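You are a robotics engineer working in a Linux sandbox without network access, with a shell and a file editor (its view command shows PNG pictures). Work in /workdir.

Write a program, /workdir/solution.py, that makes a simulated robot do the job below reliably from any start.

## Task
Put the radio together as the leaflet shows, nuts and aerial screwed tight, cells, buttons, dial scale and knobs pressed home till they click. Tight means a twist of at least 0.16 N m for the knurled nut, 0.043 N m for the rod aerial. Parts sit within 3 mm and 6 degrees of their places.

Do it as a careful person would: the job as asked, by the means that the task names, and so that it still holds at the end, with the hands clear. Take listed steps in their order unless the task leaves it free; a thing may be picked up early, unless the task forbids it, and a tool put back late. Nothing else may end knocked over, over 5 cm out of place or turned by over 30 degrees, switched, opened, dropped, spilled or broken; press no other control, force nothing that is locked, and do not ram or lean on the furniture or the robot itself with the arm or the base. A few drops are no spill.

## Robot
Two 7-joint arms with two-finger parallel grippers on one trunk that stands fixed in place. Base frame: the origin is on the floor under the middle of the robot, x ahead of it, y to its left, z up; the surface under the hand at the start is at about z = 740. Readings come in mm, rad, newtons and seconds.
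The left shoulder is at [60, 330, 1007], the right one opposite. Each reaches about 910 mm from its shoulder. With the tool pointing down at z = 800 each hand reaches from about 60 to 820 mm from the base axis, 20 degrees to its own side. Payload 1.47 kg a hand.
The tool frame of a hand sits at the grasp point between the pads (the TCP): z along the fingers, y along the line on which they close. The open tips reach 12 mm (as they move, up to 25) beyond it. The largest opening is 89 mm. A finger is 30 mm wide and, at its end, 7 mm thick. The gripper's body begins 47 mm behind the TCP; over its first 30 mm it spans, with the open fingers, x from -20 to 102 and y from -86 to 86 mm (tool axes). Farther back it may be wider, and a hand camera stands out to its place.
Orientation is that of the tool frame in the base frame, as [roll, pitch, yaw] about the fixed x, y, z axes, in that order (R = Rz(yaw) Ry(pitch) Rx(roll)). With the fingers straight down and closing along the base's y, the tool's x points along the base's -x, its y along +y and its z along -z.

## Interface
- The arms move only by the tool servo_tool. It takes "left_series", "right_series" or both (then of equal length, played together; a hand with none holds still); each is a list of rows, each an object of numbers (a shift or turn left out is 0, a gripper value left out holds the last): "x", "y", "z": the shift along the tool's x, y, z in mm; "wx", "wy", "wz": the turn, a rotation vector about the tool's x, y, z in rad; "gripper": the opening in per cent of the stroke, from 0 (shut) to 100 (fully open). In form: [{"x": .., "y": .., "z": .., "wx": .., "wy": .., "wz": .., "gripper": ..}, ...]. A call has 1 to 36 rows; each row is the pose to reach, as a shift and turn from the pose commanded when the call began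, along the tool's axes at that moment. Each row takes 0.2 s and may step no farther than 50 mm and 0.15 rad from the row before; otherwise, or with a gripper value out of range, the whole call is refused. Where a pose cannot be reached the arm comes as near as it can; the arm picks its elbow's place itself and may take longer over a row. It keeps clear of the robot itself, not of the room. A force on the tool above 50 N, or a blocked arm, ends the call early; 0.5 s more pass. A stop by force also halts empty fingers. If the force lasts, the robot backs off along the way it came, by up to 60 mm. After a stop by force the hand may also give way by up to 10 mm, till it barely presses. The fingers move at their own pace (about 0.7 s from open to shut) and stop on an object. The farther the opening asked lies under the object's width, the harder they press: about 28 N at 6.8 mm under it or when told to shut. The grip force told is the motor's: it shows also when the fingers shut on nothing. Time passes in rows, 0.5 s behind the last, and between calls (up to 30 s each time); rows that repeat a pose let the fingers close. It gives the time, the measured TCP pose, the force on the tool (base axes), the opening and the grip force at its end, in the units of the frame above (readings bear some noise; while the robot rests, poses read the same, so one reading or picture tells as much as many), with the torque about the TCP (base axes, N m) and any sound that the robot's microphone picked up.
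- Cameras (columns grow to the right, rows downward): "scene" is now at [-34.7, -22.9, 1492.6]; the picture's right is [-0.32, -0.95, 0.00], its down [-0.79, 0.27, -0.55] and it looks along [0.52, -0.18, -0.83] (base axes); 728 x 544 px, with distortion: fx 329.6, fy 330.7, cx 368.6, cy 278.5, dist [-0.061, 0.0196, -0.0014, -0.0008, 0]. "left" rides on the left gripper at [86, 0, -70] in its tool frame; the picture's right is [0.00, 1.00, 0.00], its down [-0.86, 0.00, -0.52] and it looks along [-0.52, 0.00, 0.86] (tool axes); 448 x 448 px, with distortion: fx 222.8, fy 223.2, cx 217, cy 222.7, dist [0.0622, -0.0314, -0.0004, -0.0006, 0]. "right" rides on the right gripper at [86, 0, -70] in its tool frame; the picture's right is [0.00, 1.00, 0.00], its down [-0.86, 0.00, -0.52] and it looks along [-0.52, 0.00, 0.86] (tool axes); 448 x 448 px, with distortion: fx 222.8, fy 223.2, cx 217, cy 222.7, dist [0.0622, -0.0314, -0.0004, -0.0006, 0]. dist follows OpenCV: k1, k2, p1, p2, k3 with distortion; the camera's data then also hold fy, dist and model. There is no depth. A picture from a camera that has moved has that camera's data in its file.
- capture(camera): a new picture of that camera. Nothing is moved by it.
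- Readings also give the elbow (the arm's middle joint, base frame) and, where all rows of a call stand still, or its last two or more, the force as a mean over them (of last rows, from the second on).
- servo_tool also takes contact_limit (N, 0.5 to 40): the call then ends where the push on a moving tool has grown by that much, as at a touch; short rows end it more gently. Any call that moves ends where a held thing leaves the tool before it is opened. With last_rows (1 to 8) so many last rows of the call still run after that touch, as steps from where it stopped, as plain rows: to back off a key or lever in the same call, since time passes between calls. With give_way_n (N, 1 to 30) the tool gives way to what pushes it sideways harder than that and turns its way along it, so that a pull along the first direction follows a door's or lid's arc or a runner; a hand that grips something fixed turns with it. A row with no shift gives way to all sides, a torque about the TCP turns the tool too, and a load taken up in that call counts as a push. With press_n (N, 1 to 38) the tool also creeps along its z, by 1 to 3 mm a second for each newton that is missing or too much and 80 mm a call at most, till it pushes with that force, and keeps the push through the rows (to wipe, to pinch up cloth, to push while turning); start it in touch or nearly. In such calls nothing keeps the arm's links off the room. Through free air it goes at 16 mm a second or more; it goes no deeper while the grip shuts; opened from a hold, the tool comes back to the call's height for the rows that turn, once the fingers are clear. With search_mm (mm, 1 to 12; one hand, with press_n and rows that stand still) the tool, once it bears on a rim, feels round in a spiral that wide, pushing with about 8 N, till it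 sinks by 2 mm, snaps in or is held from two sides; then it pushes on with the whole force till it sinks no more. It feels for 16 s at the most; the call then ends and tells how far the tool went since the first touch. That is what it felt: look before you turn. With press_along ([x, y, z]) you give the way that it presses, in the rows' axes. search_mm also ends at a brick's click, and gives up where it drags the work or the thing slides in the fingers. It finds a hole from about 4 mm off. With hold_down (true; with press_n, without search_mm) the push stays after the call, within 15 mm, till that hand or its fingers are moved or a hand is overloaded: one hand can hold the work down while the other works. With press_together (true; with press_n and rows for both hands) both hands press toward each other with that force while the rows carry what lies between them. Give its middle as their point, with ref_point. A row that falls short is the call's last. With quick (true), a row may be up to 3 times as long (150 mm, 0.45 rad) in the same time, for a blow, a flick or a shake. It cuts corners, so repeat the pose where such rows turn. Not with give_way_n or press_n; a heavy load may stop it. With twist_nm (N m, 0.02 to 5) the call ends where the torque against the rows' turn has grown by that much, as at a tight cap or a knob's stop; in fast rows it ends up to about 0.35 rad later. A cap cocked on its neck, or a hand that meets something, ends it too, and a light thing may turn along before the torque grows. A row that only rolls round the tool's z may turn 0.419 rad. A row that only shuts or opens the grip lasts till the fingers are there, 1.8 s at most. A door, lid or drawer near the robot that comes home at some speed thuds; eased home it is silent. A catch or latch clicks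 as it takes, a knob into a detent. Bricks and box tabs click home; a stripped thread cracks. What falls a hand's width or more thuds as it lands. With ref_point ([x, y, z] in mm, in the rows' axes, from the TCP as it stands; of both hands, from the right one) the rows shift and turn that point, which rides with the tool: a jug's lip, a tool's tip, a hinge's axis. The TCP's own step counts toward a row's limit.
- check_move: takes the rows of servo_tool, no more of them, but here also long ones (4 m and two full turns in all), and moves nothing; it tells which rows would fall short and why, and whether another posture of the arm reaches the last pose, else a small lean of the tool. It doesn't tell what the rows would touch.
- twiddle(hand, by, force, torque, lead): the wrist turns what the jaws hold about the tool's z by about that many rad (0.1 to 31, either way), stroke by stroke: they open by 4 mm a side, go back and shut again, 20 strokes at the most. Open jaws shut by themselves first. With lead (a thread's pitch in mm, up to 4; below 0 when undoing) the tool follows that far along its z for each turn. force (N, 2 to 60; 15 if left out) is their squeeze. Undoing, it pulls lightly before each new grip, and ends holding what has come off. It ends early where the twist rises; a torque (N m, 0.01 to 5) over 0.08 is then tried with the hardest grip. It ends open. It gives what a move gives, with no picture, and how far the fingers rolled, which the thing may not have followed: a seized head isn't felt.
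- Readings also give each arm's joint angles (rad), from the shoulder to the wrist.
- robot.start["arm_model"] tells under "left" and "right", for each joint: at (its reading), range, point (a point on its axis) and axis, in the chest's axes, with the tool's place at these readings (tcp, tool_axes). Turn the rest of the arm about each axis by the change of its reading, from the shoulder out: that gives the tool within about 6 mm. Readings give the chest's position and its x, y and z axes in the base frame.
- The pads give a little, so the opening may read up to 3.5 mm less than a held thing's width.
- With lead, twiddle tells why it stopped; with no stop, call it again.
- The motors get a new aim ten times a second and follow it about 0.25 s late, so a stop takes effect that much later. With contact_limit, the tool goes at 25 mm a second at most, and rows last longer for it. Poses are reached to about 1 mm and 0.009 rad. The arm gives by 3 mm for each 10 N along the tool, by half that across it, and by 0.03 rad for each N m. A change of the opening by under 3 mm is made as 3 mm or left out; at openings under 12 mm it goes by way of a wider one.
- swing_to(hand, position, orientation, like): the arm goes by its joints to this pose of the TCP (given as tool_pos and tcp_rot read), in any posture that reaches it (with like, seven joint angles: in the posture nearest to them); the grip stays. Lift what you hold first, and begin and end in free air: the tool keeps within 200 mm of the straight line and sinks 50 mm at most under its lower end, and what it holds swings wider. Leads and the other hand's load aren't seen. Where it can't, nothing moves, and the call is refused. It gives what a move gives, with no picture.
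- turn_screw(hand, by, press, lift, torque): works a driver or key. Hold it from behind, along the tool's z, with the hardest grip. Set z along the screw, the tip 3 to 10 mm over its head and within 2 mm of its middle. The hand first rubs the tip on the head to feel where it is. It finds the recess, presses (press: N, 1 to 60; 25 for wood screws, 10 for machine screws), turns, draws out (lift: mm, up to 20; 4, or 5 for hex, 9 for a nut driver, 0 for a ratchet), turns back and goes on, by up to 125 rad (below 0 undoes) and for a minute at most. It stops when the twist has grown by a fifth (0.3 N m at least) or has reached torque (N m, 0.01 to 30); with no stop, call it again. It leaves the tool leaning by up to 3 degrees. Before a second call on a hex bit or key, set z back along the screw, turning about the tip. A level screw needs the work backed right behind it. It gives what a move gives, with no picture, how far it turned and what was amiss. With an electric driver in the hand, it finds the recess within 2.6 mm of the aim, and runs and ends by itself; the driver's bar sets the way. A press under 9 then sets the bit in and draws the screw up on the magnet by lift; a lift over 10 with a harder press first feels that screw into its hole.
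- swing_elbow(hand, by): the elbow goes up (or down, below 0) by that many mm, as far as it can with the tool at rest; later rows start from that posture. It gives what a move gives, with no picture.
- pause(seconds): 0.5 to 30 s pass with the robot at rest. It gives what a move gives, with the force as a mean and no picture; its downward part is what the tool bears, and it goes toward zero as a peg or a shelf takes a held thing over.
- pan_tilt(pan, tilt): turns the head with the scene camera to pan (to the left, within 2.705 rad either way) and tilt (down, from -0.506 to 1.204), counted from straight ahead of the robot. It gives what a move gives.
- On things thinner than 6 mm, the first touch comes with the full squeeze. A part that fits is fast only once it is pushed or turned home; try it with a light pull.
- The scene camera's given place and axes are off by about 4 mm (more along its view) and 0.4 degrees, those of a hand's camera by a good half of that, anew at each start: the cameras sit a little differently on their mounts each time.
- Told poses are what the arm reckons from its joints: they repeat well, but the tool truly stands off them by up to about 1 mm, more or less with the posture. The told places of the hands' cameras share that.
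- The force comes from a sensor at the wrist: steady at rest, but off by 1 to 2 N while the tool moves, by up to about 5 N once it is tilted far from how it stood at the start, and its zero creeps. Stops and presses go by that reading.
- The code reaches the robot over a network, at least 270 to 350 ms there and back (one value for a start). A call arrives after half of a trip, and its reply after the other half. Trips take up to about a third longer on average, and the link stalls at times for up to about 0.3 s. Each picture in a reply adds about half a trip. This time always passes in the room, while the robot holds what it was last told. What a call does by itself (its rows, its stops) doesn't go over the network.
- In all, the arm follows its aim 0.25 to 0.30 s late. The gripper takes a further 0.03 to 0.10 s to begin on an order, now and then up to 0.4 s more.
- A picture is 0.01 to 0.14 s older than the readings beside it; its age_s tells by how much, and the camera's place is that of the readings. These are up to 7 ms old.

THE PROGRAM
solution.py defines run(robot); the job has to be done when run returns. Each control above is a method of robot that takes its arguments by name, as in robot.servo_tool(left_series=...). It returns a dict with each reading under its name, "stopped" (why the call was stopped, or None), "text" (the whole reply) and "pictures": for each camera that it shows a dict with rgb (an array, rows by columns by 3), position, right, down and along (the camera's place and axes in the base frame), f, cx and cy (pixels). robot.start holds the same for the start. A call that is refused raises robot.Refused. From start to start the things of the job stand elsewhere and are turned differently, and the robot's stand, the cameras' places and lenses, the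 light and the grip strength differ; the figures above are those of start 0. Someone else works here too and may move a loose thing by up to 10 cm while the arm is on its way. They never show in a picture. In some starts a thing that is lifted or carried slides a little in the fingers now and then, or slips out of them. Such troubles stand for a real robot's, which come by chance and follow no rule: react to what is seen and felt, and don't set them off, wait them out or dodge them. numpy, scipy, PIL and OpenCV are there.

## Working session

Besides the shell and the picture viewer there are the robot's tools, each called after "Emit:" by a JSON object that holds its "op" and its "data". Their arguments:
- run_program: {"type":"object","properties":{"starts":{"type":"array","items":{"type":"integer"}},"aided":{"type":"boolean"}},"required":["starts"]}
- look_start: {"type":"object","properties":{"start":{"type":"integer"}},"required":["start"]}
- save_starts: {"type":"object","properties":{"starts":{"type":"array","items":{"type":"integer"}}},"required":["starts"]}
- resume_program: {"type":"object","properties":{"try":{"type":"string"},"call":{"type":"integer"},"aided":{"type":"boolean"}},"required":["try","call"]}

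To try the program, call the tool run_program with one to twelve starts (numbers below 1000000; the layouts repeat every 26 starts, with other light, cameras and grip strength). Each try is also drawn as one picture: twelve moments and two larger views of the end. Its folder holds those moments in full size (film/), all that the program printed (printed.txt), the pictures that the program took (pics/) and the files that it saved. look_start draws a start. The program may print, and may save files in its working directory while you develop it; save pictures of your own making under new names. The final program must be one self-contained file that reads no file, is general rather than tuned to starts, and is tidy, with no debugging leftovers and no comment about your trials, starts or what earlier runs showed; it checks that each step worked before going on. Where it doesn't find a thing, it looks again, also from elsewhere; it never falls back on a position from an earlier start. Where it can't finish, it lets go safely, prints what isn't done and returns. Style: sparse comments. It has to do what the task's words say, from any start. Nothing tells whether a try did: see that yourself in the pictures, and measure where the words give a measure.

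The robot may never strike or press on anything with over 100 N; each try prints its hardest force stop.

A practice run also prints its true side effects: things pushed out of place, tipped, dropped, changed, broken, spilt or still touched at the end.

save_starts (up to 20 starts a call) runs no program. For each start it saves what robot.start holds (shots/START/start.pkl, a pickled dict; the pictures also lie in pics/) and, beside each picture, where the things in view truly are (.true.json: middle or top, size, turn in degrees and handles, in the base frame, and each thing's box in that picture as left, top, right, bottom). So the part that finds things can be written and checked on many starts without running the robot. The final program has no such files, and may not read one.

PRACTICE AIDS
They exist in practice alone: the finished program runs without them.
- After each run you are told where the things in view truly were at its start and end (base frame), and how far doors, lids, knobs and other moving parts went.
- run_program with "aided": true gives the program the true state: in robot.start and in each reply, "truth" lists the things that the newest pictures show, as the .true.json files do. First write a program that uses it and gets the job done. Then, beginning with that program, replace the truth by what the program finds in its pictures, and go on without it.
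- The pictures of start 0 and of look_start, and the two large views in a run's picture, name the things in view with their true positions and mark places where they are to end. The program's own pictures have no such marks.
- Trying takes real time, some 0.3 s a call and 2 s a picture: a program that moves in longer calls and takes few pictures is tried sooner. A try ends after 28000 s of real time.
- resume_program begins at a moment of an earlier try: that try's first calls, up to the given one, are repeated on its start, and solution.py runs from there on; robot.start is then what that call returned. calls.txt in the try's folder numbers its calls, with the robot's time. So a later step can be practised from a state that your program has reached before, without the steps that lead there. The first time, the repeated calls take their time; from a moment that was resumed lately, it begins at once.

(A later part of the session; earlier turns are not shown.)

```bash
cd /workdir && cat src/30_parts.py src/40_arm.py
```

```text
# ---------------------------------------------------------------- the kit
# A part's frame has x along its length, y toward the radio's back and z up as it rests on the table.

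TABLE, TABLE_SIZE = 740.0, np.array([803, 1287])
SIDES = (-1, 1)
CELL_XS, STUD_XS, STEM_XS = (-53, 0, 53), (-75, 75), (-54, -28, -2)


def moved(T, solids):
    return [(apply(T, points), material) for points, material in solids]


def frame(x, y, wall, z0, z1, at):
    return [slab(wall, y, z0, z1, (at[0] + s * (x - wall) / 2, at[1])) for s in SIDES] + \
           [slab(x - 2 * wall, wall, z0, z1, (at[0], at[1] + s * (y - wall) / 2)) for s in SIDES]


def chassis_solids():
    grey = [np.r_[extrude(outline(169, 83, 6), 6, 9.5), extrude(outline(166, 80, 4.5), 9.5, 11)], *frame(28, 17, 1.6, 11, 15, (-42, 1))]
    marks = []
    for s in SIDES:
        grey += [slab(2.3, 16, 11, 36.5, (s * 79.5, 25)), slab(2.2, 16, 11, 51.6, (s * 26.5, 25))]
        grey += [slab(2.2, 2.6, 51.6, 63.5, (s * 26.5, 25 + t * 6.7)) for t in SIDES]
        for x, y, reach, depth, slot, top in ((-38, -34, 32, 9.7, 3.3, 42), (40, -28, 31, 8.3, 2.1, 37.5), (38, -3, 25, 8.3, 2.1, 37.5)):
            grey += [slab(6, (depth - slot) / 2, 11, top, (x + s * (reach - 3), y + t * (depth + slot) / 4)) for t in SIDES]
            grey.append(slab(2.5, slot, 11, top, (x + s * (reach - 1.25), y)))
    for x in CELL_XS:
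        grey += [slab(6.7, 1.8, 11, 23.5, (x + s * 17.5, 25 + t * 14.2)) for s in SIDES for t in SIDES]
        marks += frame(34.4, 13.8, 1.9, 11, 11.15, (x - 0.8, 24.9))
    return [(extrude(outline(178, 92, 10), 0, 6), 'grey'), *((solid, 'grey') for solid in grey), *((mark, 'plain') for mark in marks),
            *((lathe((2.9, 11), (2.9, 111.5), (1.9, 113), at=(x, 0), sides=16), 'steel') for x in STUD_XS)]


def cabinet_solids():
    outer, inner = outline(178, 92, 10), outline(170.6, 84.6, 6.3)
    return [*((extrude(np.array([outer[k - 1], outer[k], inner[k], inner[k - 1]]), 0, 88), 'maroon') for k in range(len(outer))),
            (box(-76, 76, -46.3, -46, 7.5, 80.5), 'olive')]


def panel_solids():
    solids = [(extrude(outline(178, 92, 10), 5.2, 9.2), 'cream'), (slab(160, 74, 0, 5.2), 'rough'), (slab(73.3, 23.3, 9.2, 20, (0, -28)), 'dark'),
              (disc(6.6, 9.2, 10, (44, 29)), 'steel'), (lathe((2, 9.2), (2, 17.5), (1, 19), at=(44, 29), sides=16), 'steel')]
    for x, colour in zip(STEM_XS, ('red', 'yellow', 'blue')):
        solids += [(slab(20, 16, 9.2, 9.35, (x, 29)), colour), (lathe((2.2, 9.2), (2.2, 15), (1.2, 16.5), at=(x, 29), sides=16), 'dark')]
    for s in SIDES:
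        solids += [(disc(3.2, 9.2, 9.35, (s * 75, 0), 16), 'plain'), (disc(5.6, 9.2, 9.8, (s * 60, -28)), 'steel'),
                   (lathe((3, 9.2), (3, 18.5), (2, 20), at=(s * 60, -28), sides=16), 'steel')]
    return solids


def handle_solids():
    solids = [(slab(73.3, 15.8, 31.7, 36.7), 'brown')]
    for s in SIDES:
        solids += [(slab(38, 16.2, 0, 4, (s * 67, 0)), 'steel'), (disc(3.25, 4, 4.15, (s * 75, 0), 16), 'plain'),
                   (np.array([(s * x, y, z) for x, z in ((48, 0), (50, 4), (35.2, 32), (32.7, 32)) for y in (-8.1, 8.1)]), 'steel')]
    return solids


def board_solids(width, height, parts_top, colour):
    return [(slab(width, 1.6, 0, height), colour), (box(6 - width / 2, width / 2 - 6, -9, -0.8, 15, parts_top), 'rough')]


def tray_solids():
    rough = [slab(18, 4, 8, 13, (x, y)) for x in (-102, -19, 64) for y in (8, 35.5)] + [slab(22, 3, 8, 11, (-93, y)) for y in (-27, -47)]
    rough += [slab(8, 11, 8, 40, (x, 85)) for x in (-130, -72)] + [slab(48, 10, 8, 22, (-14, 87)), slab(60, 10, 8, 22, (62, 87))]
    return [(slab(289, 235, 0.5, 8), 'wood'), *((solid, 'rough') for solid in rough)]


def button_solids(colour):
    return [(lathe((7.85, 0), (7.85, 12), (7.3, 12.6)), colour)]


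LYING = turn(Y, 90)
SOLIDS = {
    'chassis': chassis_solids(), 'cabinet': cabinet_solids(), 'panel': panel_solids(), 'handle': handle_solids(), 'tray': tray_solids(),
    'leaflet': moved(turn(X, -29), [(box(-210, 210, 0, 1.5, 1, 300), 'paper')]),
    'transformer': [(slab(23.8, 12.6, 0, 21.8), 'iron'), (slab(13.6, 13.1, 5.8, 16), 'yellow')],
    'speaker': [(disc(12.95, 12.6, 20.35), 'dark'), (slab(57.8, 57.8, 0, 2.65), 'steel'), (lathe((21.9, 2.65), (12.8, 12.6)), 'steel'), (disc(26.7, -0.15, 0), 'dark')],
    'amplifier': board_solids(44, 70, 50, 'amber'), 'tuner': board_solids(56, 60, 40, 'green'),
    'cell': moved(LYING, [(disc(12.35, -24.7, 9.7), 'navy'), (disc(12.5, 9.7, 22.7), 'red'), (disc(3.6, 22.7, 24.7, sides=16), 'steel')]),
    'rod': moved(LYING, [(disc(6.15, -23.35, 23.35, sides=24), 'copper'), (disc(5, -50, 50, sides=24), 'dark')]),
    'nut': [(disc(6.55, 0, 4.1, sides=24), 'brass'), (disc(10.85, 4.1, 12.9), 'brass'), *((disc(3, z, z + 0.1, sides=16), 'plain') for z in (-0.1, 12.9))],
    'red button': button_solids('red'), 'yellow button': button_solids('yellow'), 'blue button': button_solids('blue'),
    'dial scale': [(slab(68, 18.1, 0, 3.5), 'ivory'), (slab(68, 1.7, 3.5, 3.65), 'plain'), (box(6.5, 8, -8.9, 8.9, 3.5, 3.8), 'red')],
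    'volume knob': [(lathe((10.72, 0), (10.72, 14), (9.35, 15.9)), 'dark')],
    'tuning knob': [(lathe((13.72, 0), (13.72, 14.1), (12.2, 16)), 'light')],
    'aerial': [(lathe((4.2, 101.4), (4.2, 106.6), (3.2, 108.6), sides=16), 'dark'),
               *((disc(r, z0, z1, sides=16), 'chrome') for r, z0, z1 in ((6.7, 0, 10.2), (4.5, 10.2, 95.3), (3.1, 95.3, 101.4)))]}
SOLIDS['radio'] = [(slab(178, 92, 0, 112), 'rough'), (slab(156, 16, 112, 135), 'rough')]
SOLIDS['case'] = [*moved(pose(6 * Z), SOLIDS['cabinet']), SOLIDS['chassis'][0], *SOLIDS['chassis'][-2:]]

COVERS = {'tray': SOLIDS['tray'][-4:], 'leaflet': moved(turn(X, -29), [(box(x, x + 45, 0, 1, z, z + 40), 'paper') for x in range(-225, 225, 45) for z in range(-12, 300, 40)])}
HOMES = {'amplifier': pose((-14, 87, 8)), 'tuner': pose((62, 87, 8)), 'aerial': pose((122, 88, 8)), 'dial scale': pose((14, -36, 16))}
BOARDS = ('amplifier', 'tuner')
FLAT = ('chassis', 'tray', 'leaflet')
CAPS = ('red button', 'yellow button', 'blue button', 'volume knob', 'tuning knob')
ROUND, ROLLERS, TWO_WAY = (*CAPS, 'nut', 'aerial'), ('cell', 'rod'), ('chassis', 'cabinet', 'dial scale')
HEADINGS = dict.fromkeys(('tray', 'leaflet', *BOARDS), (-135, -45))
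DECKS = {'tray': 8, 'chassis': 11, 'panel': 9.2}
ALOFT = TABLE + 10  # ground above this is the radio
# A patch that is red, unlike its twin half a turn away: its points, the way it faces and the redness that parts the two.
TELLS = {'cabinet': (np.array([(x, 46, z) for x in range(-63, 64, 14) for z in range(20, 71, 10)]), Y, 0.26),
         'dial scale': (np.array([(7.25, y, 3.8) for y in np.linspace(-7, 7, 60)]), Z, 0.38)}
# The ways in which a part can lie on the table, each as its direction that then points up.
UPS = {'transformer': (Z, X, -X, Y, -Y), 'speaker': (Z, -Z, np.array([0, 0.74, -0.67])), 'amplifier': (Y, -Y), 'tuner': (Y, -Y),
       'cell': (Z, X), 'rod': (Z,), 'cabinet': (Z, Y, -Y), 'panel': (Z,), 'handle': (Z, Y, -Y, -Z), 'dial scale': (Z, -Z), 'aerial': (X, -X),
       **dict.fromkeys((*CAPS, 'nut'), (Z, X, -X, -Z))}


@functools.lru_cache(None)
def shape_of(kind):
    size = np.ptp(np.concatenate([points for points, _ in SOLIDS[kind]]), axis=0).max()
    return Shape(SOLIDS[kind], max(1.2, size / 60))


def fingertip(opening):
    """How far the fingers reach beyond the tool's point."""
    return np.sqrt(55 ** 2 - (opening / 2 - 9) ** 2) - 30.04


@functools.lru_cache(None)
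def fingers(opening):
    pad, tip, knuckle = opening / 2, fingertip(opening), 50 + 0.41 * opening
    profiles = ((15.2, ((pad, tip), (pad + 7, tip), (pad + 7, tip - 12), (pad, tip - 12))),
                (15.6, ((pad, tip - 11), (pad + 12, tip - 11), (pad + 14, tip - 44), (pad, tip - 44))),
                (12, ((pad, tip - 42), (pad + 14, tip - 42), (pad + 26, tip - 52), (knuckle, -47), (knuckle, -77), (20, -77), (min(pad, 20), -47))))
    return Shape([(np.array([(x, s * y, z) for y, z in profile for x in (-half, half)]), 'rough') for s in SIDES for half, profile in profiles], 3.0)


WRIST = Shape([(solid, 'rough') for solid in (
    np.r_[box(-20, 29, -52, 52, -47, -77), box(-21, 38, -53, 53, -77, -100)], slab(76, 106, -145, -90), disc(45, -260, -145, sides=16), box(-58, -33, -18, 18, -120, -80),
    np.array([(x, y, z) for x, z in ((102, -77), (84, -62), (72, -72), (38, -115), (38, -128), (92, -90)) for y in (-20, 20)]))], 7.0)


# ---------------------------------------------------------------- arms

DOWN = np.diag([1.0, -1, -1])
MOUNT = pose((86, 0, -70), np.array([[0, -0.8558, -0.5173], [1, 0, 0], [0, -0.5173, 0.8558]]))
STROKE = 88.8
ROW_KEYS = ('x', 'y', 'z', 'wx', 'wy', 'wz')


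class Trouble(Exception):
    """A step did not work out and has to be looked at again."""


class Refusal(Trouble):
    """The robot would not make a move."""


class Stuck(Trouble):
    """The part between the fingers is fast to the radio."""


def tool_pose(p, azimuth=0, pitch=0):
    """Fingers down, the camera toward the azimuth, and the fingers pitched that way."""
    return pose(p) @ turn(Z, azimuth) @ turn(Y, -pitch) @ pose(R=DOWN)


def between(A, B, step=10.0, angle=0.1):
    """The poses of a straight move, without the first."""
    move = step_between(A, B)
    n = max(1, int(np.ceil(max(np.linalg.norm(move[:3]) / step, np.linalg.norm(move[3:]) / angle))))
    return [nudged(A, move * (i + 1) / n) for i in range(n)]


class Arm:
    def __init__(self, robot, side):
        self.robot, self.side = robot, side
        start = robot.start
        model, chest = start['arm_model'][side], pose(start['chest position'], np.transpose(start['chest axes']))
        self.axes, self.points = unit(np.array(model['axis']) @ chest[:3, :3].T), apply(chest, model['point'])
        self.at, self.limits = np.array(model['at']), np.transpose(model['range'])
        self.tool_at = chest @ pose(model['tcp'], rot(rotvec(np.transpose(model['tool_axes']))))
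        self.shoulder = self.points[0]
        self.mount, self.cast, self.eyes = np.eye(4), None, []
        self.read(start)
        self.aim = self.tool

    def read(self, reply):
        self.joints = np.array(reply[self.side + '_joint angles'])
        self.tool = pose(reply[self.side + '_tool_pos'], Rotation.from_euler('xyz', reply[self.side + '_tcp_rot']).as_matrix())
        self.force, self.width = np.array(reply[self.side + '_force']), reply[self.side + '_gripper_width']
        self.squeeze = reply[self.side + '_grasp_force']
        return reply

    def forward(self, joints):
        """Tool poses, joint axes and points on them, for rows of joint angles."""
        R, p, axes, points = np.tile(np.eye(3), (len(joints), 1, 1)), np.zeros((len(joints), 3)), [], []
        for axis, point, angle in zip(self.axes, self.points, (joints - self.at).T):
            axes.append(R @ axis)
            points.append(R @ point + p)
            R = R @ rot(angle[:, None] * axis)
            p = points[-1] - R @ point
        moved = np.tile(np.eye(4), (len(joints), 1, 1))
        moved[:, :3, :3], moved[:, :3, 3] = R, p
        return moved @ self.tool_at, np.stack(axes, 1), np.stack(points, 1)

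    def solve(self, targets, near=None):
        """Elbow-up joint angles for tool poses, and how strained each posture is (inf: out of reach)."""
        targets = np.reshape(targets, (-1, 4, 4))
        rest, pull = np.array([0, 0.3, 0, 1.8, 0, 1.0, 0]), np.array([0.05, 0.3, 1, 0.3, 1, 0.3, 0.1]) ** 2
        low, high = self.limits[0] + 0.3, self.limits[1] - 0.3
        low[3], low[5] = 0.65, -0.8
        q = np.tile(rest if near is None else near, (len(targets), 1))
        if near is None:
            wrist = targets[:, :3, 3] - 247 * targets[:, :3, 2] - self.shoulder
            q[:, 0] = np.arctan2(wrist[:, 1], wrist[:, 0]) * np.sign(self.axes[0, 2])
            tool, axes, _ = self.forward(q)
            a, b = tool[:, :3, 0], targets[:, :3, 0] + targets[:, :3, 2] * (targets[:, 2, 0] / (1 - targets[:, 2, 2] + 1e-6))[:, None]
            q[:, 6] = np.arctan2((np.cross(a, b) * axes[:, 6]).sum(1), (a * b).sum(1))
        for _ in range(30):
            tool, axes, points = self.forward(q)
            miss = np.c_[targets[:, :3, 3] - tool[:, :3, 3], 200 * rotvec(targets[:, :3, :3] @ tool[:, :3, :3].transpose(0, 2, 1))]
            Jt = np.concatenate([np.cross(axes, tool[:, None, :3, 3] - points), 200 * axes], 2)
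            over = q - np.clip(q, low, high)
            stiffness = pull + 100 * (over != 0) + 2 + 0.3 * (miss ** 2).sum(1, keepdims=True)
            H = Jt @ Jt.transpose(0, 2, 1) + stiffness[:, None] * np.eye(7)
            step = np.linalg.solve(H, Jt @ miss[..., None] - (pull * (q - rest) + 100 * over)[..., None])[..., 0]
            q = q + step / np.maximum(np.abs(step).max(1, keepdims=True) / 0.35, 1)
        strain = (pull * (q - rest) ** 2).sum(1) + 30 * (over ** 2).sum(1)
        wrist = targets[:, :3, 3] - 247 * targets[:, :3, 2]
        apart = (np.linalg.norm(wrist[:, :2] - self.shoulder[:2] * (1, -1), axis=1) > 240) & (wrist[:, 0] > 120)
        return q, np.where(apart & (np.linalg.norm(miss, axis=1) < 1.5) & (np.abs(over).max(1) < 0.17), strain, np.inf)

    def call(self, name, **arguments):
        """A call after which the commanded pose is only known from the reading."""
        try:
            reply = self.read(getattr(self.robot, name)(**arguments))
        except self.robot.Refused as refusal:
            raise Refusal(f'the {self.side} arm refused to move: {refusal}')
        self.aim = self.tool
        return reply

    def servo(self, poses, opening=None, **options):
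        """Plays tool poses as rows and returns the last reply."""
        for first in range(0, len(poses), 36):
            chunk, back = poses[first:first + 36], inv(self.aim)
            rows = [dict(zip(ROW_KEYS, step_between(np.eye(4), back @ T).tolist())) for T in chunk]
            if opening is not None:
                rows[0]['gripper'] = float(np.clip(100 * opening / STROKE, 0, 100))
            reply = self.call('servo_tool', **{self.side + '_series': rows}, **options)
            if reply['stopped']:
                break
            if 'press_n' not in options and gap(self.tool, chunk[-1])[0] < 2.5:
                self.aim = chunk[-1]
        return reply

    def swing(self, target, like):
        reply = self.call('swing_to', hand=self.side, position=target[:3, 3].tolist(), like=like.tolist(),
                          orientation=Rotation.from_matrix(target[:3, :3]).as_euler('xyz').tolist())
        if gap(self.tool, target)[0] < 2.5:
            self.aim = target
        return reply
```

```bash
cd /workdir && cat src/50_vision.py
```

```text
# ---------------------------------------------------------------- seeing

RANDOM = np.random.default_rng(0)
OPPONENTS = np.float32([[0.4, 1, 0], [0.45, -1, -1], [0.15, 0, 1]])


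class Thing:
    def __init__(self, kind, T=None, shape=None):
        self.kind, self.shape, self.pose = kind, shape or shape_of(kind), T
        self.mounted, self.quality, self.seat = False, 0.0, None

    @property
    def middle(self):
        return apply(self.pose, self.shape.middle)


def lowest(thing):
    return apply(thing.pose, thing.shape.corners)[:, 2].min()


def racked(thing):
    return thing.kind in BOARDS and thing.pose[2, 2] > 0.95


def upside_down(thing):
    return thing.pose @ pose(2 * thing.shape.middle[2] * Z) @ turn(X, 180)


def likelihood(colours, material):
    """Density of log colours under a material, which shade darkens and highlights wash out."""
    mean, spread = np.array(COLOURS[material][:3], np.float32), np.array(COLOURS[material][3:], np.float32)
    hue = mean[1:] - NEUTRAL
    along = unit(hue) if np.linalg.norm(hue) > 0.1 else np.array([1, 0])
    axes = np.array([[1, 0, 0], [0, *along], [0, -along[1], along[0]]]).T / spread
    distance = np.square((colours - mean) @ axes.astype(np.float32)) @ np.ones(3, np.float32)
    return (1 + distance / 8) ** -5.5 / (15 * spread.prod())


class View:
    """A hand camera's picture, with its edges, its colours and the pixels that are spoken for."""

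    def __init__(self, arm, picture):
        self.arm, self.rgb, self.opening = arm, picture['rgb'], round(max(arm.width, 0))
        self.told = pose(picture['position'], rot(rotvec(np.transpose([picture[k] for k in ('right', 'down', 'along')]))))
        arm.eyes.append(apply(inv(arm.tool), picture['position']))
        self.tool = self.told @ inv(pose(np.mean(arm.eyes, 0), MOUNT[:3, :3]))
        self.focal, self.centre = np.float32([picture['f'], picture['fy']]), np.float32([picture['cx'], picture['cy']])
        self.lens = [float(k) for k in picture['dist'][:4]]
        smooth = cv2.GaussianBlur(self.rgb.astype(np.float32), (0, 0), 0.6)
        root = np.sqrt(smooth / 255 + 0.02)
        self.gx, self.gy = cv2.Scharr(root, -1, 1, 0) / 32, cv2.Scharr(root, -1, 0, 1) / 32
        self.fingers = np.zeros(self.rgb.shape[:2], np.uint8)
        self.fingers[384:] = 1
        self.draw(self.fingers, fingers(self.opening).solids, self.tool)
        self.fingers = cv2.dilate(self.fingers, np.ones((7, 7)))
        self.maps = {}
        self.cover([])
        self.colours = np.log((smooth / self.table_colour(smooth) + 0.06) / 1.06) @ OPPONENTS
        self.background = {m: likelihood(self.colours, m) for m in ('table', 'wood')}

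    @property
    def pose(self):
        return self.told @ self.arm.mount

    def table_colour(self, image):
        """The table's colour here: the cast is the camera's own, the exposure changes from picture to picture."""
        colours = np.log(image[:256:4, ::4].reshape(-1, 3) + 1) @ OPPONENTS
        if self.arm.cast is None:
            self.arm.cast = np.median(colours[colours[:, 1] + 0.5 * colours[:, 2] < -0.04], axis=0)
        green = colours[(np.abs(colours - self.arm.cast) < (0.6, 0.05, 0.05)).all(1)]
        brightness = np.percentile(green[:, 0], 60) if len(green) > 200 else self.arm.cast[0]
        return np.exp(np.float32([brightness, *self.arm.cast[1:]]) @ np.linalg.inv(OPPONENTS))

    def pixels(self, local):
        x, y = (local[..., k] / np.maximum(local[..., 2], 5) for k in (0, 1))
        k1, k2, p1, p2 = self.lens
        r2 = np.minimum(x * x + y * y, 2.2)
        scale = 1 + r2 * (k1 + k2 * r2) + 2 * (p1 * y + p2 * x)
        return np.stack([x * scale + p2 * r2, y * scale + p1 * r2], -1) * self.focal + self.centre

    def project(self, points):
        return self.pixels(apply(inv(self.pose), points))

    def rays(self, pixels):
        flat = (pixels - self.centre) / self.focal
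        for _ in range(3):
            flat = flat + (pixels - self.pixels(np.c_[flat, np.ones(len(flat))] * 100)) / self.focal
        return np.c_[flat, np.ones(len(flat))] @ self.pose[:3, :3].T

    def table_points(self, pixels):
        rays, eye = self.rays(pixels), self.pose[:3, 3]
        return eye + rays * (TABLE - eye[2]) / np.minimum(rays[:, 2:], -0.01)

    def draw(self, image, solids, T):
        to_camera = inv(self.pose) @ T
        for points, _ in solids:
            local = apply(to_camera, points)
            if local[:, 2].max() > 20:
                cv2.fillConvexPoly(image, cv2.convexHull(np.round(self.pixels(local)).astype(np.int32)), 1)

    def cover(self, things, afresh=True):
        """Leaves the fingers, the room and known things out of searches."""
        if afresh:
            height, width = self.fingers.shape
            room = self.arm.world.from_edge(self.table_points(np.mgrid[2:height:4, 2:width:4].reshape(2, -1).T[:, ::-1])) < 16
            self.taken = self.fingers | cv2.resize(room.reshape(height // 4, -1).astype(np.uint8), (width, height))
        mask = np.zeros_like(self.taken)
        for thing in things:
            if self.shows(thing.middle, thing.shape.radius):
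                self.draw(mask, COVERS.get(thing.kind, thing.shape.solids), thing.pose)
        self.taken |= cv2.dilate(mask, np.ones((5, 5)))

    def shows(self, point, radius=0):
        x, y, z = apply(inv(self.pose), point)
        return max(abs(x), abs(y)) < z + 1.4 * radius

    def evidence(self, material):
        """For each pixel, how much more it looks like the material than like what things lie on."""
        if material not in self.maps:
            behind = sum(density for m, density in self.background.items() if m != material)
            ratio = np.log((likelihood(self.colours, material) + 0.03) / (0.3 * behind + 0.12))
            self.maps[material] = np.clip(ratio, -2, 2).astype(np.float32)
        return self.maps[material]

    def blobs(self, material, radius):
        """The free pixels of a material, without areas of it that are far too large for a part of that radius."""
        mask = (self.evidence(material) > 0.7) & (self.taken == 0)
        size = int(4.5 * radius * self.focal[0] / (self.pose[2, 3] - TABLE))
        return np.argwhere(mask & (cv2.blur(mask.astype(np.float32), (size, size)) < 0.3 + radius / 200))[:, ::-1]

    def lookup(self, image, pixels):
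        """Values at pixels, and which of those are free; 0 elsewhere."""
        size = np.array(self.taken.shape[::-1])
        index = np.clip(pixels + 0.5, 0, size - 1).astype(np.int32)
        column, row = index[..., 0], index[..., 1]
        free = (column > 0) & (row > 0) & (column < size[0] - 1) & (self.taken[row, column] == 0)
        return image[row, column] * free, free

    def score(self, shape, poses, samples):
        """Colour evidence summed over what a shape would cover in each pose, and the pixels that it would cover."""
        to_camera = (inv(self.pose) @ poses).astype(np.float32)
        R, p = to_camera[:, :3, :3].transpose(0, 2, 1), to_camera[:, None, :3, 3]
        local, normal = shape.face[:samples].astype(np.float32) @ R + p, shape.normal[:samples].astype(np.float32) @ R
        area = np.maximum(-np.einsum('ijk,ijk->ij', local, normal), 0) / np.maximum(local[..., 2], 20) ** 3
        area *= self.focal.prod() * shape.area / area.shape[1]
        pixels, total, seen = self.pixels(local), 0, 0
        for k in np.unique(shape.material[:samples]):
            if MATERIALS[k] in COLOURS:
                chosen = shape.material[:samples] == k
                values, free = self.lookup(self.evidence(MATERIALS[k]), pixels[:, chosen])
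                total, seen = total + (values * area[:, chosen]).sum(1), seen + (free * area[:, chosen]).sum(1)
        return np.array([total, seen])

    def visible_edges(self, shape, T, others):
        """Indices of the edge samples that nothing hides."""
        eye = self.pose[:3, 3]
        index = shape.edges_seen(apply(inv(T), eye))
        pixels = self.project(apply(T, shape.edge[index]))
        index = index[(pixels > 3).all(1) & (pixels < (self.rgb.shape[1] - 4, 384)).all(1)]
        sight = apply(T, shape.middle) - eye
        for other, U in [(fingers(self.opening), self.tool)] + [(thing.shape, thing.pose) for thing in others]:
            offset = apply(U, other.middle) - eye
            aside = offset - sight * np.clip(offset @ sight / (sight @ sight), 0, 1)
            if len(index) and np.linalg.norm(aside) < other.radius + shape.radius:
                index = index[~other.hides(apply(inv(U) @ T, shape.edge[index]), apply(inv(U), eye))]
        return index

    def match(self, camera, points, along, window):
        """Normals of projected edge samples, how far along them the picture's edges lie, their strength and length."""
        local = apply(inv(camera), points)
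        at = self.pixels(local)
        tangent = (self.pixels(local + 0.01 * along @ camera[:3, :3]) - at) * 100
        normal, steps = unit(tangent)[:, ::-1] * (1, -1), np.arange(-window - 0.5, window + 0.6, 0.5)
        line = (at[:, None] + steps[:, None] * normal[:, None]).astype(np.float32)
        gx, gy = (cv2.remap(g, line, None, cv2.INTER_CUBIC) for g in (self.gx, self.gy))
        nx, ny = normal.T[:, :, None, None].astype(np.float32)
        across, lengthwise = np.linalg.norm(gx * nx + gy * ny, axis=2), np.linalg.norm(gx * ny - gy * nx, axis=2)
        inner = across[:, 1:-1]
        peaks = (inner >= across[:, :-2]) & (inner > across[:, 2:]) & (inner > 1.5 * lengthwise[:, 1:-1])
        merit = peaks * np.sqrt(inner) * np.exp(-1.1 * (steps[1:-1] / window) ** 2)
        best = merit.argmax(1) + 1
        a, b, c = (across[np.arange(len(best)), best + k] for k in (-1, 0, 1))
        offset = steps[best] + 0.25 * (a - c) / np.minimum(a - 2 * b + c, -1e-9)
        pull = np.c_[normal * self.focal, -(normal * (at - self.centre)).sum(1)] / local[:, 2:] @ camera[:3, :3].T
        return pull, offset, (merit.max(1) > 0) * b * b / (b * b + 0.018 ** 2), np.minimum(np.linalg.norm(tangent, axis=1), 4)


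def fit(things, views, others=(), windows=(3, 2, 1.5, 1.2), freedom=(5, 5, 5, 0.3, 0.3, 0.3), calibrate=False, sway=0.3, axes=np.eye(3)):
    """Moves the things so that their edges lie on the pictures' edges, and returns the share of each one's that does.

    The cameras may sway a little from their told places; with calibrate, their common mount is corrected too."""
    arm, first = views[0].arm, 6 * len(things) + 6
    spread = np.r_[np.tile(freedom, len(things)), np.repeat((4, 0.006) if calibrate else (1e-4, 1e-7), 3),
                   np.tile(np.repeat((sway, sway / 300), 3), len(views))]
    total, edges = np.zeros(len(spread)), {}
    for count, window in enumerate(windows):
        H, g, rows = np.diag(spread ** -2.0), -total / spread ** 2, []
        for (t, thing), (v, view) in itertools.product(enumerate(things), enumerate(views)):
            shape, T = thing.shape, thing.pose
            if count % 2 == 0:
                hiding = [other for other in (*things, *others) if other is not thing]
                edges[t, v] = view.visible_edges(shape, T, hiding) if view.shows(thing.middle, shape.radius) else []
            index = edges[t, v]
            if len(index):
                camera, points = nudged(view.pose, total[first + 6 * v:][:6]), apply(T, shape.edge[index])
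                pull, offset, strength, length = view.match(camera, points, shape.along[index] @ T[:3, :3].T * shape.edge_length[index, None], window)
                swing, R = np.cross(points - camera[:3, 3], pull), camera[:3, :3]
                J = np.c_[pull @ axes, np.cross(points - thing.middle, pull) @ axes, -pull @ R, -swing @ R, -pull, -swing]
                rows.append((t, np.r_[6 * t:6 * t + 6, first - 6:first, first + 6 * v:first + 6 * v + 6], J, offset, strength * length, length))
        step = np.zeros(len(spread))
        for _ in range(4):
            A, b = H.copy(), g.copy()
            for _, columns, J, offset, weight, _ in rows:
                weighted = J.T * (weight / (1 + ((offset - J @ step[columns]) / (0.3 * window)) ** 2))
                A[np.ix_(columns, columns)] += weighted @ J
                b[columns] += weighted @ offset
            step = np.linalg.solve(A, b)
        total += step
        for t, thing in enumerate(things):
            thing.pose = nudged(thing.pose @ pose(thing.shape.middle), (step[6 * t:6 * t + 6].reshape(2, 3) @ axes.T).ravel()) @ pose(-thing.shape.middle)
        arm.mount = arm.mount @ nudged(np.eye(4), step[first - 6:first])
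    found, whole = np.zeros(len(things)), np.full(len(things), 10.0)
    for t, columns, J, offset, weight, length in rows:
        found[t] += weight @ np.exp(-0.5 * ((offset - J @ step[columns]) / 0.6) ** 2)
        whole[t] += length.sum()
    return found / whole


def scatter(poses, shape, spread):
    """Random variations of poses, turned about the shape's middle."""
    steps = RANDOM.normal(size=(len(poses), 6)) * spread
    varied = poses.copy()
    varied[:, :3, :3] = rot(steps[:, 3:]) @ poses[:, :3, :3]
    varied[:, :3, 3] += steps[:, :3] + (poses[:, :3, :3] - varied[:, :3, :3]) @ shape.middle
    return varied


def climb(shape, poses, views, spread, rounds=7, crowd=40, samples=200):
    """Moves each pose to where the pictures' colours suit the shape best."""
    for k in range(rounds):
        tried = scatter(np.repeat(poses, crowd, 0), shape, np.asarray(spread) * 0.72 ** k)
        tried[::crowd] = poses
        merit = sum(view.score(shape, tried, samples)[0] for view in views).reshape(-1, crowd)
        best = tried.reshape(-1, crowd, 4, 4)[np.arange(len(poses))[:, None], np.argsort(-merit, axis=1)[:, :4]]
        poses = best.mean(1)
        poses[:, :3, :3] = rot(rotvec(poses[:, :3, :3]))
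        poses[:, :3, 3] += (best[..., :3, :3].mean(1) - poses[:, :3, :3]) @ shape.middle
    return poses


def colour_fit(thing, views):
    """Mean colour evidence over a thing, and the number of pixels that it rests on."""
    total, seen = sum(view.score(thing.shape, thing.pose[None], 600)[:, 0] for view in views)
    return total / (seen + 15), seen


def spill(thing, views):
    """The share of a thing's surroundings that has its main colours too, as it would have inside something larger."""
    alike, whole = 0, 10
    materials = [MATERIALS[k] for k in np.flatnonzero(np.bincount(thing.shape.material) > 0.2 * len(thing.shape.material))]
    for view in views:
        if view.shows(thing.middle, thing.shape.radius):
            mask = np.zeros_like(view.taken)
            view.draw(mask, thing.shape.solids, thing.pose)
            ring = (cv2.dilate(mask, np.ones((11, 11))) > cv2.dilate(mask, np.ones((5, 5)))) & (view.taken == 0)
            alike += np.any([view.evidence(m)[ring] > 1 for m in materials if m in COLOURS], axis=0).sum()
            whole += ring.sum()
    return alike / whole


def judge(thing, views, edges):
    """How well the pictures bear out a thing's pose, from 0 to about 0.8."""
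    colour, seen = colour_fit(thing, views)
    return edges * np.clip(colour + 1, 0, 2.2) / 2.2 * seen / (seen + 40) * np.clip(1.1 - 1.5 * spill(thing, views), 0, 1)


def redness(kind, T, views):
    """Above 0 where the pictures show a part's red patch where this pose has it, below 0 where they show that it isn't there."""
    points, normal, limit = TELLS[kind]
    points, votes = apply(T, points), 0
    for view in views:
        squareness = unit(view.pose[:3, 3] - points.mean(0)) @ T[:3, :3] @ normal
        if squareness > 0.18 and view.shows(points.mean(0), 50):
            red, free = view.lookup(view.colours[..., 1], view.project(points))
            votes += min(2 * squareness, 1) * np.mean(free * np.clip(red - limit, -0.3, 0.3))
    return votes


def facing(thing, views):
    """Above 0 where the pictures show a two-way part the right way round, below 0 where they show it reversed."""
    return redness(thing.kind, thing.pose, views) - redness(thing.kind, thing.pose @ turn(Z, 180), views)


def bore_down(thing, views):
    """Above 0 where the pictures show a bore in a cap's foot or none in its top, below 0 where it is the other way round."""
    votes = 0
    for view, (sign, z) in itertools.product(views, ((1, 0), (-1, thing.shape.high[2]))):
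        squareness = -sign * unit(view.pose[:3, 3] - apply(thing.pose, Z * z)) @ thing.pose[:3, 2]
        if squareness > 0.35 and view.shows(thing.middle):
            core, rim = (view.lookup(view.colours[..., 0], view.project(apply(thing.pose, lathe((r, z)))))[0] for r in (1, 5.5))
            votes += sign * squareness * np.clip(np.percentile(rim, 30) - core.mean() - 0.15, -0.15, 0.15)
    return votes


def settle(thing, views, others, tilt=0.0):
    """Fits and judges a thing that may lean by about so much, or lies flat on the ground."""
    freedom = (5, 5, 4, tilt, tilt, 0.2) if tilt else (5, 5, 0.1 if thing.shape.radius > 80 else 1, 1e-3, 1e-3, 0.2)
    if racked(thing):
        freedom = (5, 5, 0.1, 0.03, 1e-3, 0.2)
    windows = (10, 8, 6, 5, 4, 3, 2, 1.2) if thing.shape.radius > 150 else (6, 5, 4, 3, 2, 1.2) if thing.shape.radius > 35 else (4, 3, 2, 1.2)
    thing.quality = judge(thing, views, fit([thing], views, others, windows, freedom, axes=levelled(thing.pose)[:3, :3])[0])
    return thing


def resting_poses(kind, views, world, inside, count, lean):
    """Random poses that put the part on the ground under pixels of its colour: upright, or with a lean lying any way."""
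    shape, material = shape_of(kind), SOLIDS[kind][0][1]
    faces = shape.face[shape.material == MATERIALS.index(material)]
    pixels = [view.blobs(material, shape.radius) for view in views]
    pixels = [p[RANDOM.integers(len(p), size=min(10 * len(p), 9000))] if len(p) else p for p in pixels]
    rays = np.concatenate([view.rays(p) for view, p in zip(views, pixels)])
    eyes = np.concatenate([np.tile(view.pose[:3, 3], (len(p), 1)) for view, p in zip(views, pixels)])
    n = len(rays)
    if not n:
        return np.zeros((0, 4, 4))
    rests = np.array([align(up, Z) for up in (UPS[kind][0], *UPS[kind])] if lean else [np.eye(3)])
    leaning = RANDOM.normal(size=(n, 3)) * (lean, lean, 0) * (RANDOM.random((n, 1)) < 0.5)
    headings = RANDOM.uniform(*(HEADINGS.get(kind, (-180, 180)) if not lean else (-180, 180)), (n, 1))
    R = rot(leaning) @ rot(headings * DEG * Z) @ rests[RANDOM.integers(len(rests), size=n)]
    spot = np.einsum('nij,nj->ni', R, faces[RANDOM.integers(len(faces), size=n)])
    height = spot[:, 2] - (R[:, 2] @ shape.corners[::len(shape.corners) // 150 + 1].T).min(1)
    level = RANDOM.choice(world.levels(kind), n)
    at = eyes + rays * ((height + level - eyes[:, 2]) / np.minimum(rays[:, 2], -0.05))[:, None]
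    agreed = sum(view.lookup(view.evidence(material), view.project(at))[0] for view in views)
    poses = np.tile(np.eye(4), (n, 1, 1))
    poses[:, :3, :3], poses[:, :3, 3] = R, at - spot
    ground = world.ground(at, kind)
    borne = (level > ground - 4) & ((level < ground + 4) | (ground > ALOFT))
    return RANDOM.permutation(poses[inside(at - spot) & (agreed > 0.7) & borne])[:count]


def search(kind, views, world, inside, others, hints=(), count=1500, keep=6, lean=0.0):
    """Candidates for a part with their qualities, best first."""
    shape = shape_of(kind)
    poses = resting_poses(kind, views, world, inside, count, lean)
    size, upright = shape.radius, not lean and (shape.radius > 95 or kind in BOARDS)
    chosen = list(hints)
    if len(poses):
        merit = sum(view.score(shape, poses, 60)[0] for view in views)
        middles = poses[:, :3, :3] @ shape.middle + poses[:, :3, 3]
        while len(chosen) < keep + len(hints) and merit.max() > 0:
            best = merit.argmax()
            chosen.append(poses[best])
            near = np.linalg.norm(middles - middles[best], axis=1) < size
            merit[near] *= 0.6
            merit[near & (np.einsum('nij,ij->n', poses[:, :3, :3], poses[best, :3, :3]) > 2.7)] = 0
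    if not chosen:
        return []
    tilt = 0 if upright else lean / 2
    poses = climb(shape, np.array(chosen), [v for v in views if any(v.shows(T[:3, 3], size) for T in chosen)],
                  (size / 6, size / 6, 8 * tilt, tilt, tilt, 0.25), *((11, 30, 500) if upright else (7, 40, 200)))
    found = []
    for T in [*hints, *poses]:
        thing = Thing(kind, T)
        if colour_fit(thing, views)[0] > -0.5 and not any(np.abs(apply(T, shape.corners) - apply(U.pose, shape.corners)).max() < 1.5 for U in found):
            settle(thing, views, others, 0 if upright else tilt + 0.05)
            sunk = world.ground(apply(thing.pose, shape.corners), kind, thing.middle[2]) - apply(thing.pose, shape.corners)[:, 2]
            thing.quality *= np.clip(1.1 - sunk.max() / 20, 0, 1) * (sunk.max() > -22 or world.ground(thing.middle, kind) > ALOFT)
            found.append(thing)
    return sorted(found, key=lambda thing: -thing.quality)
```

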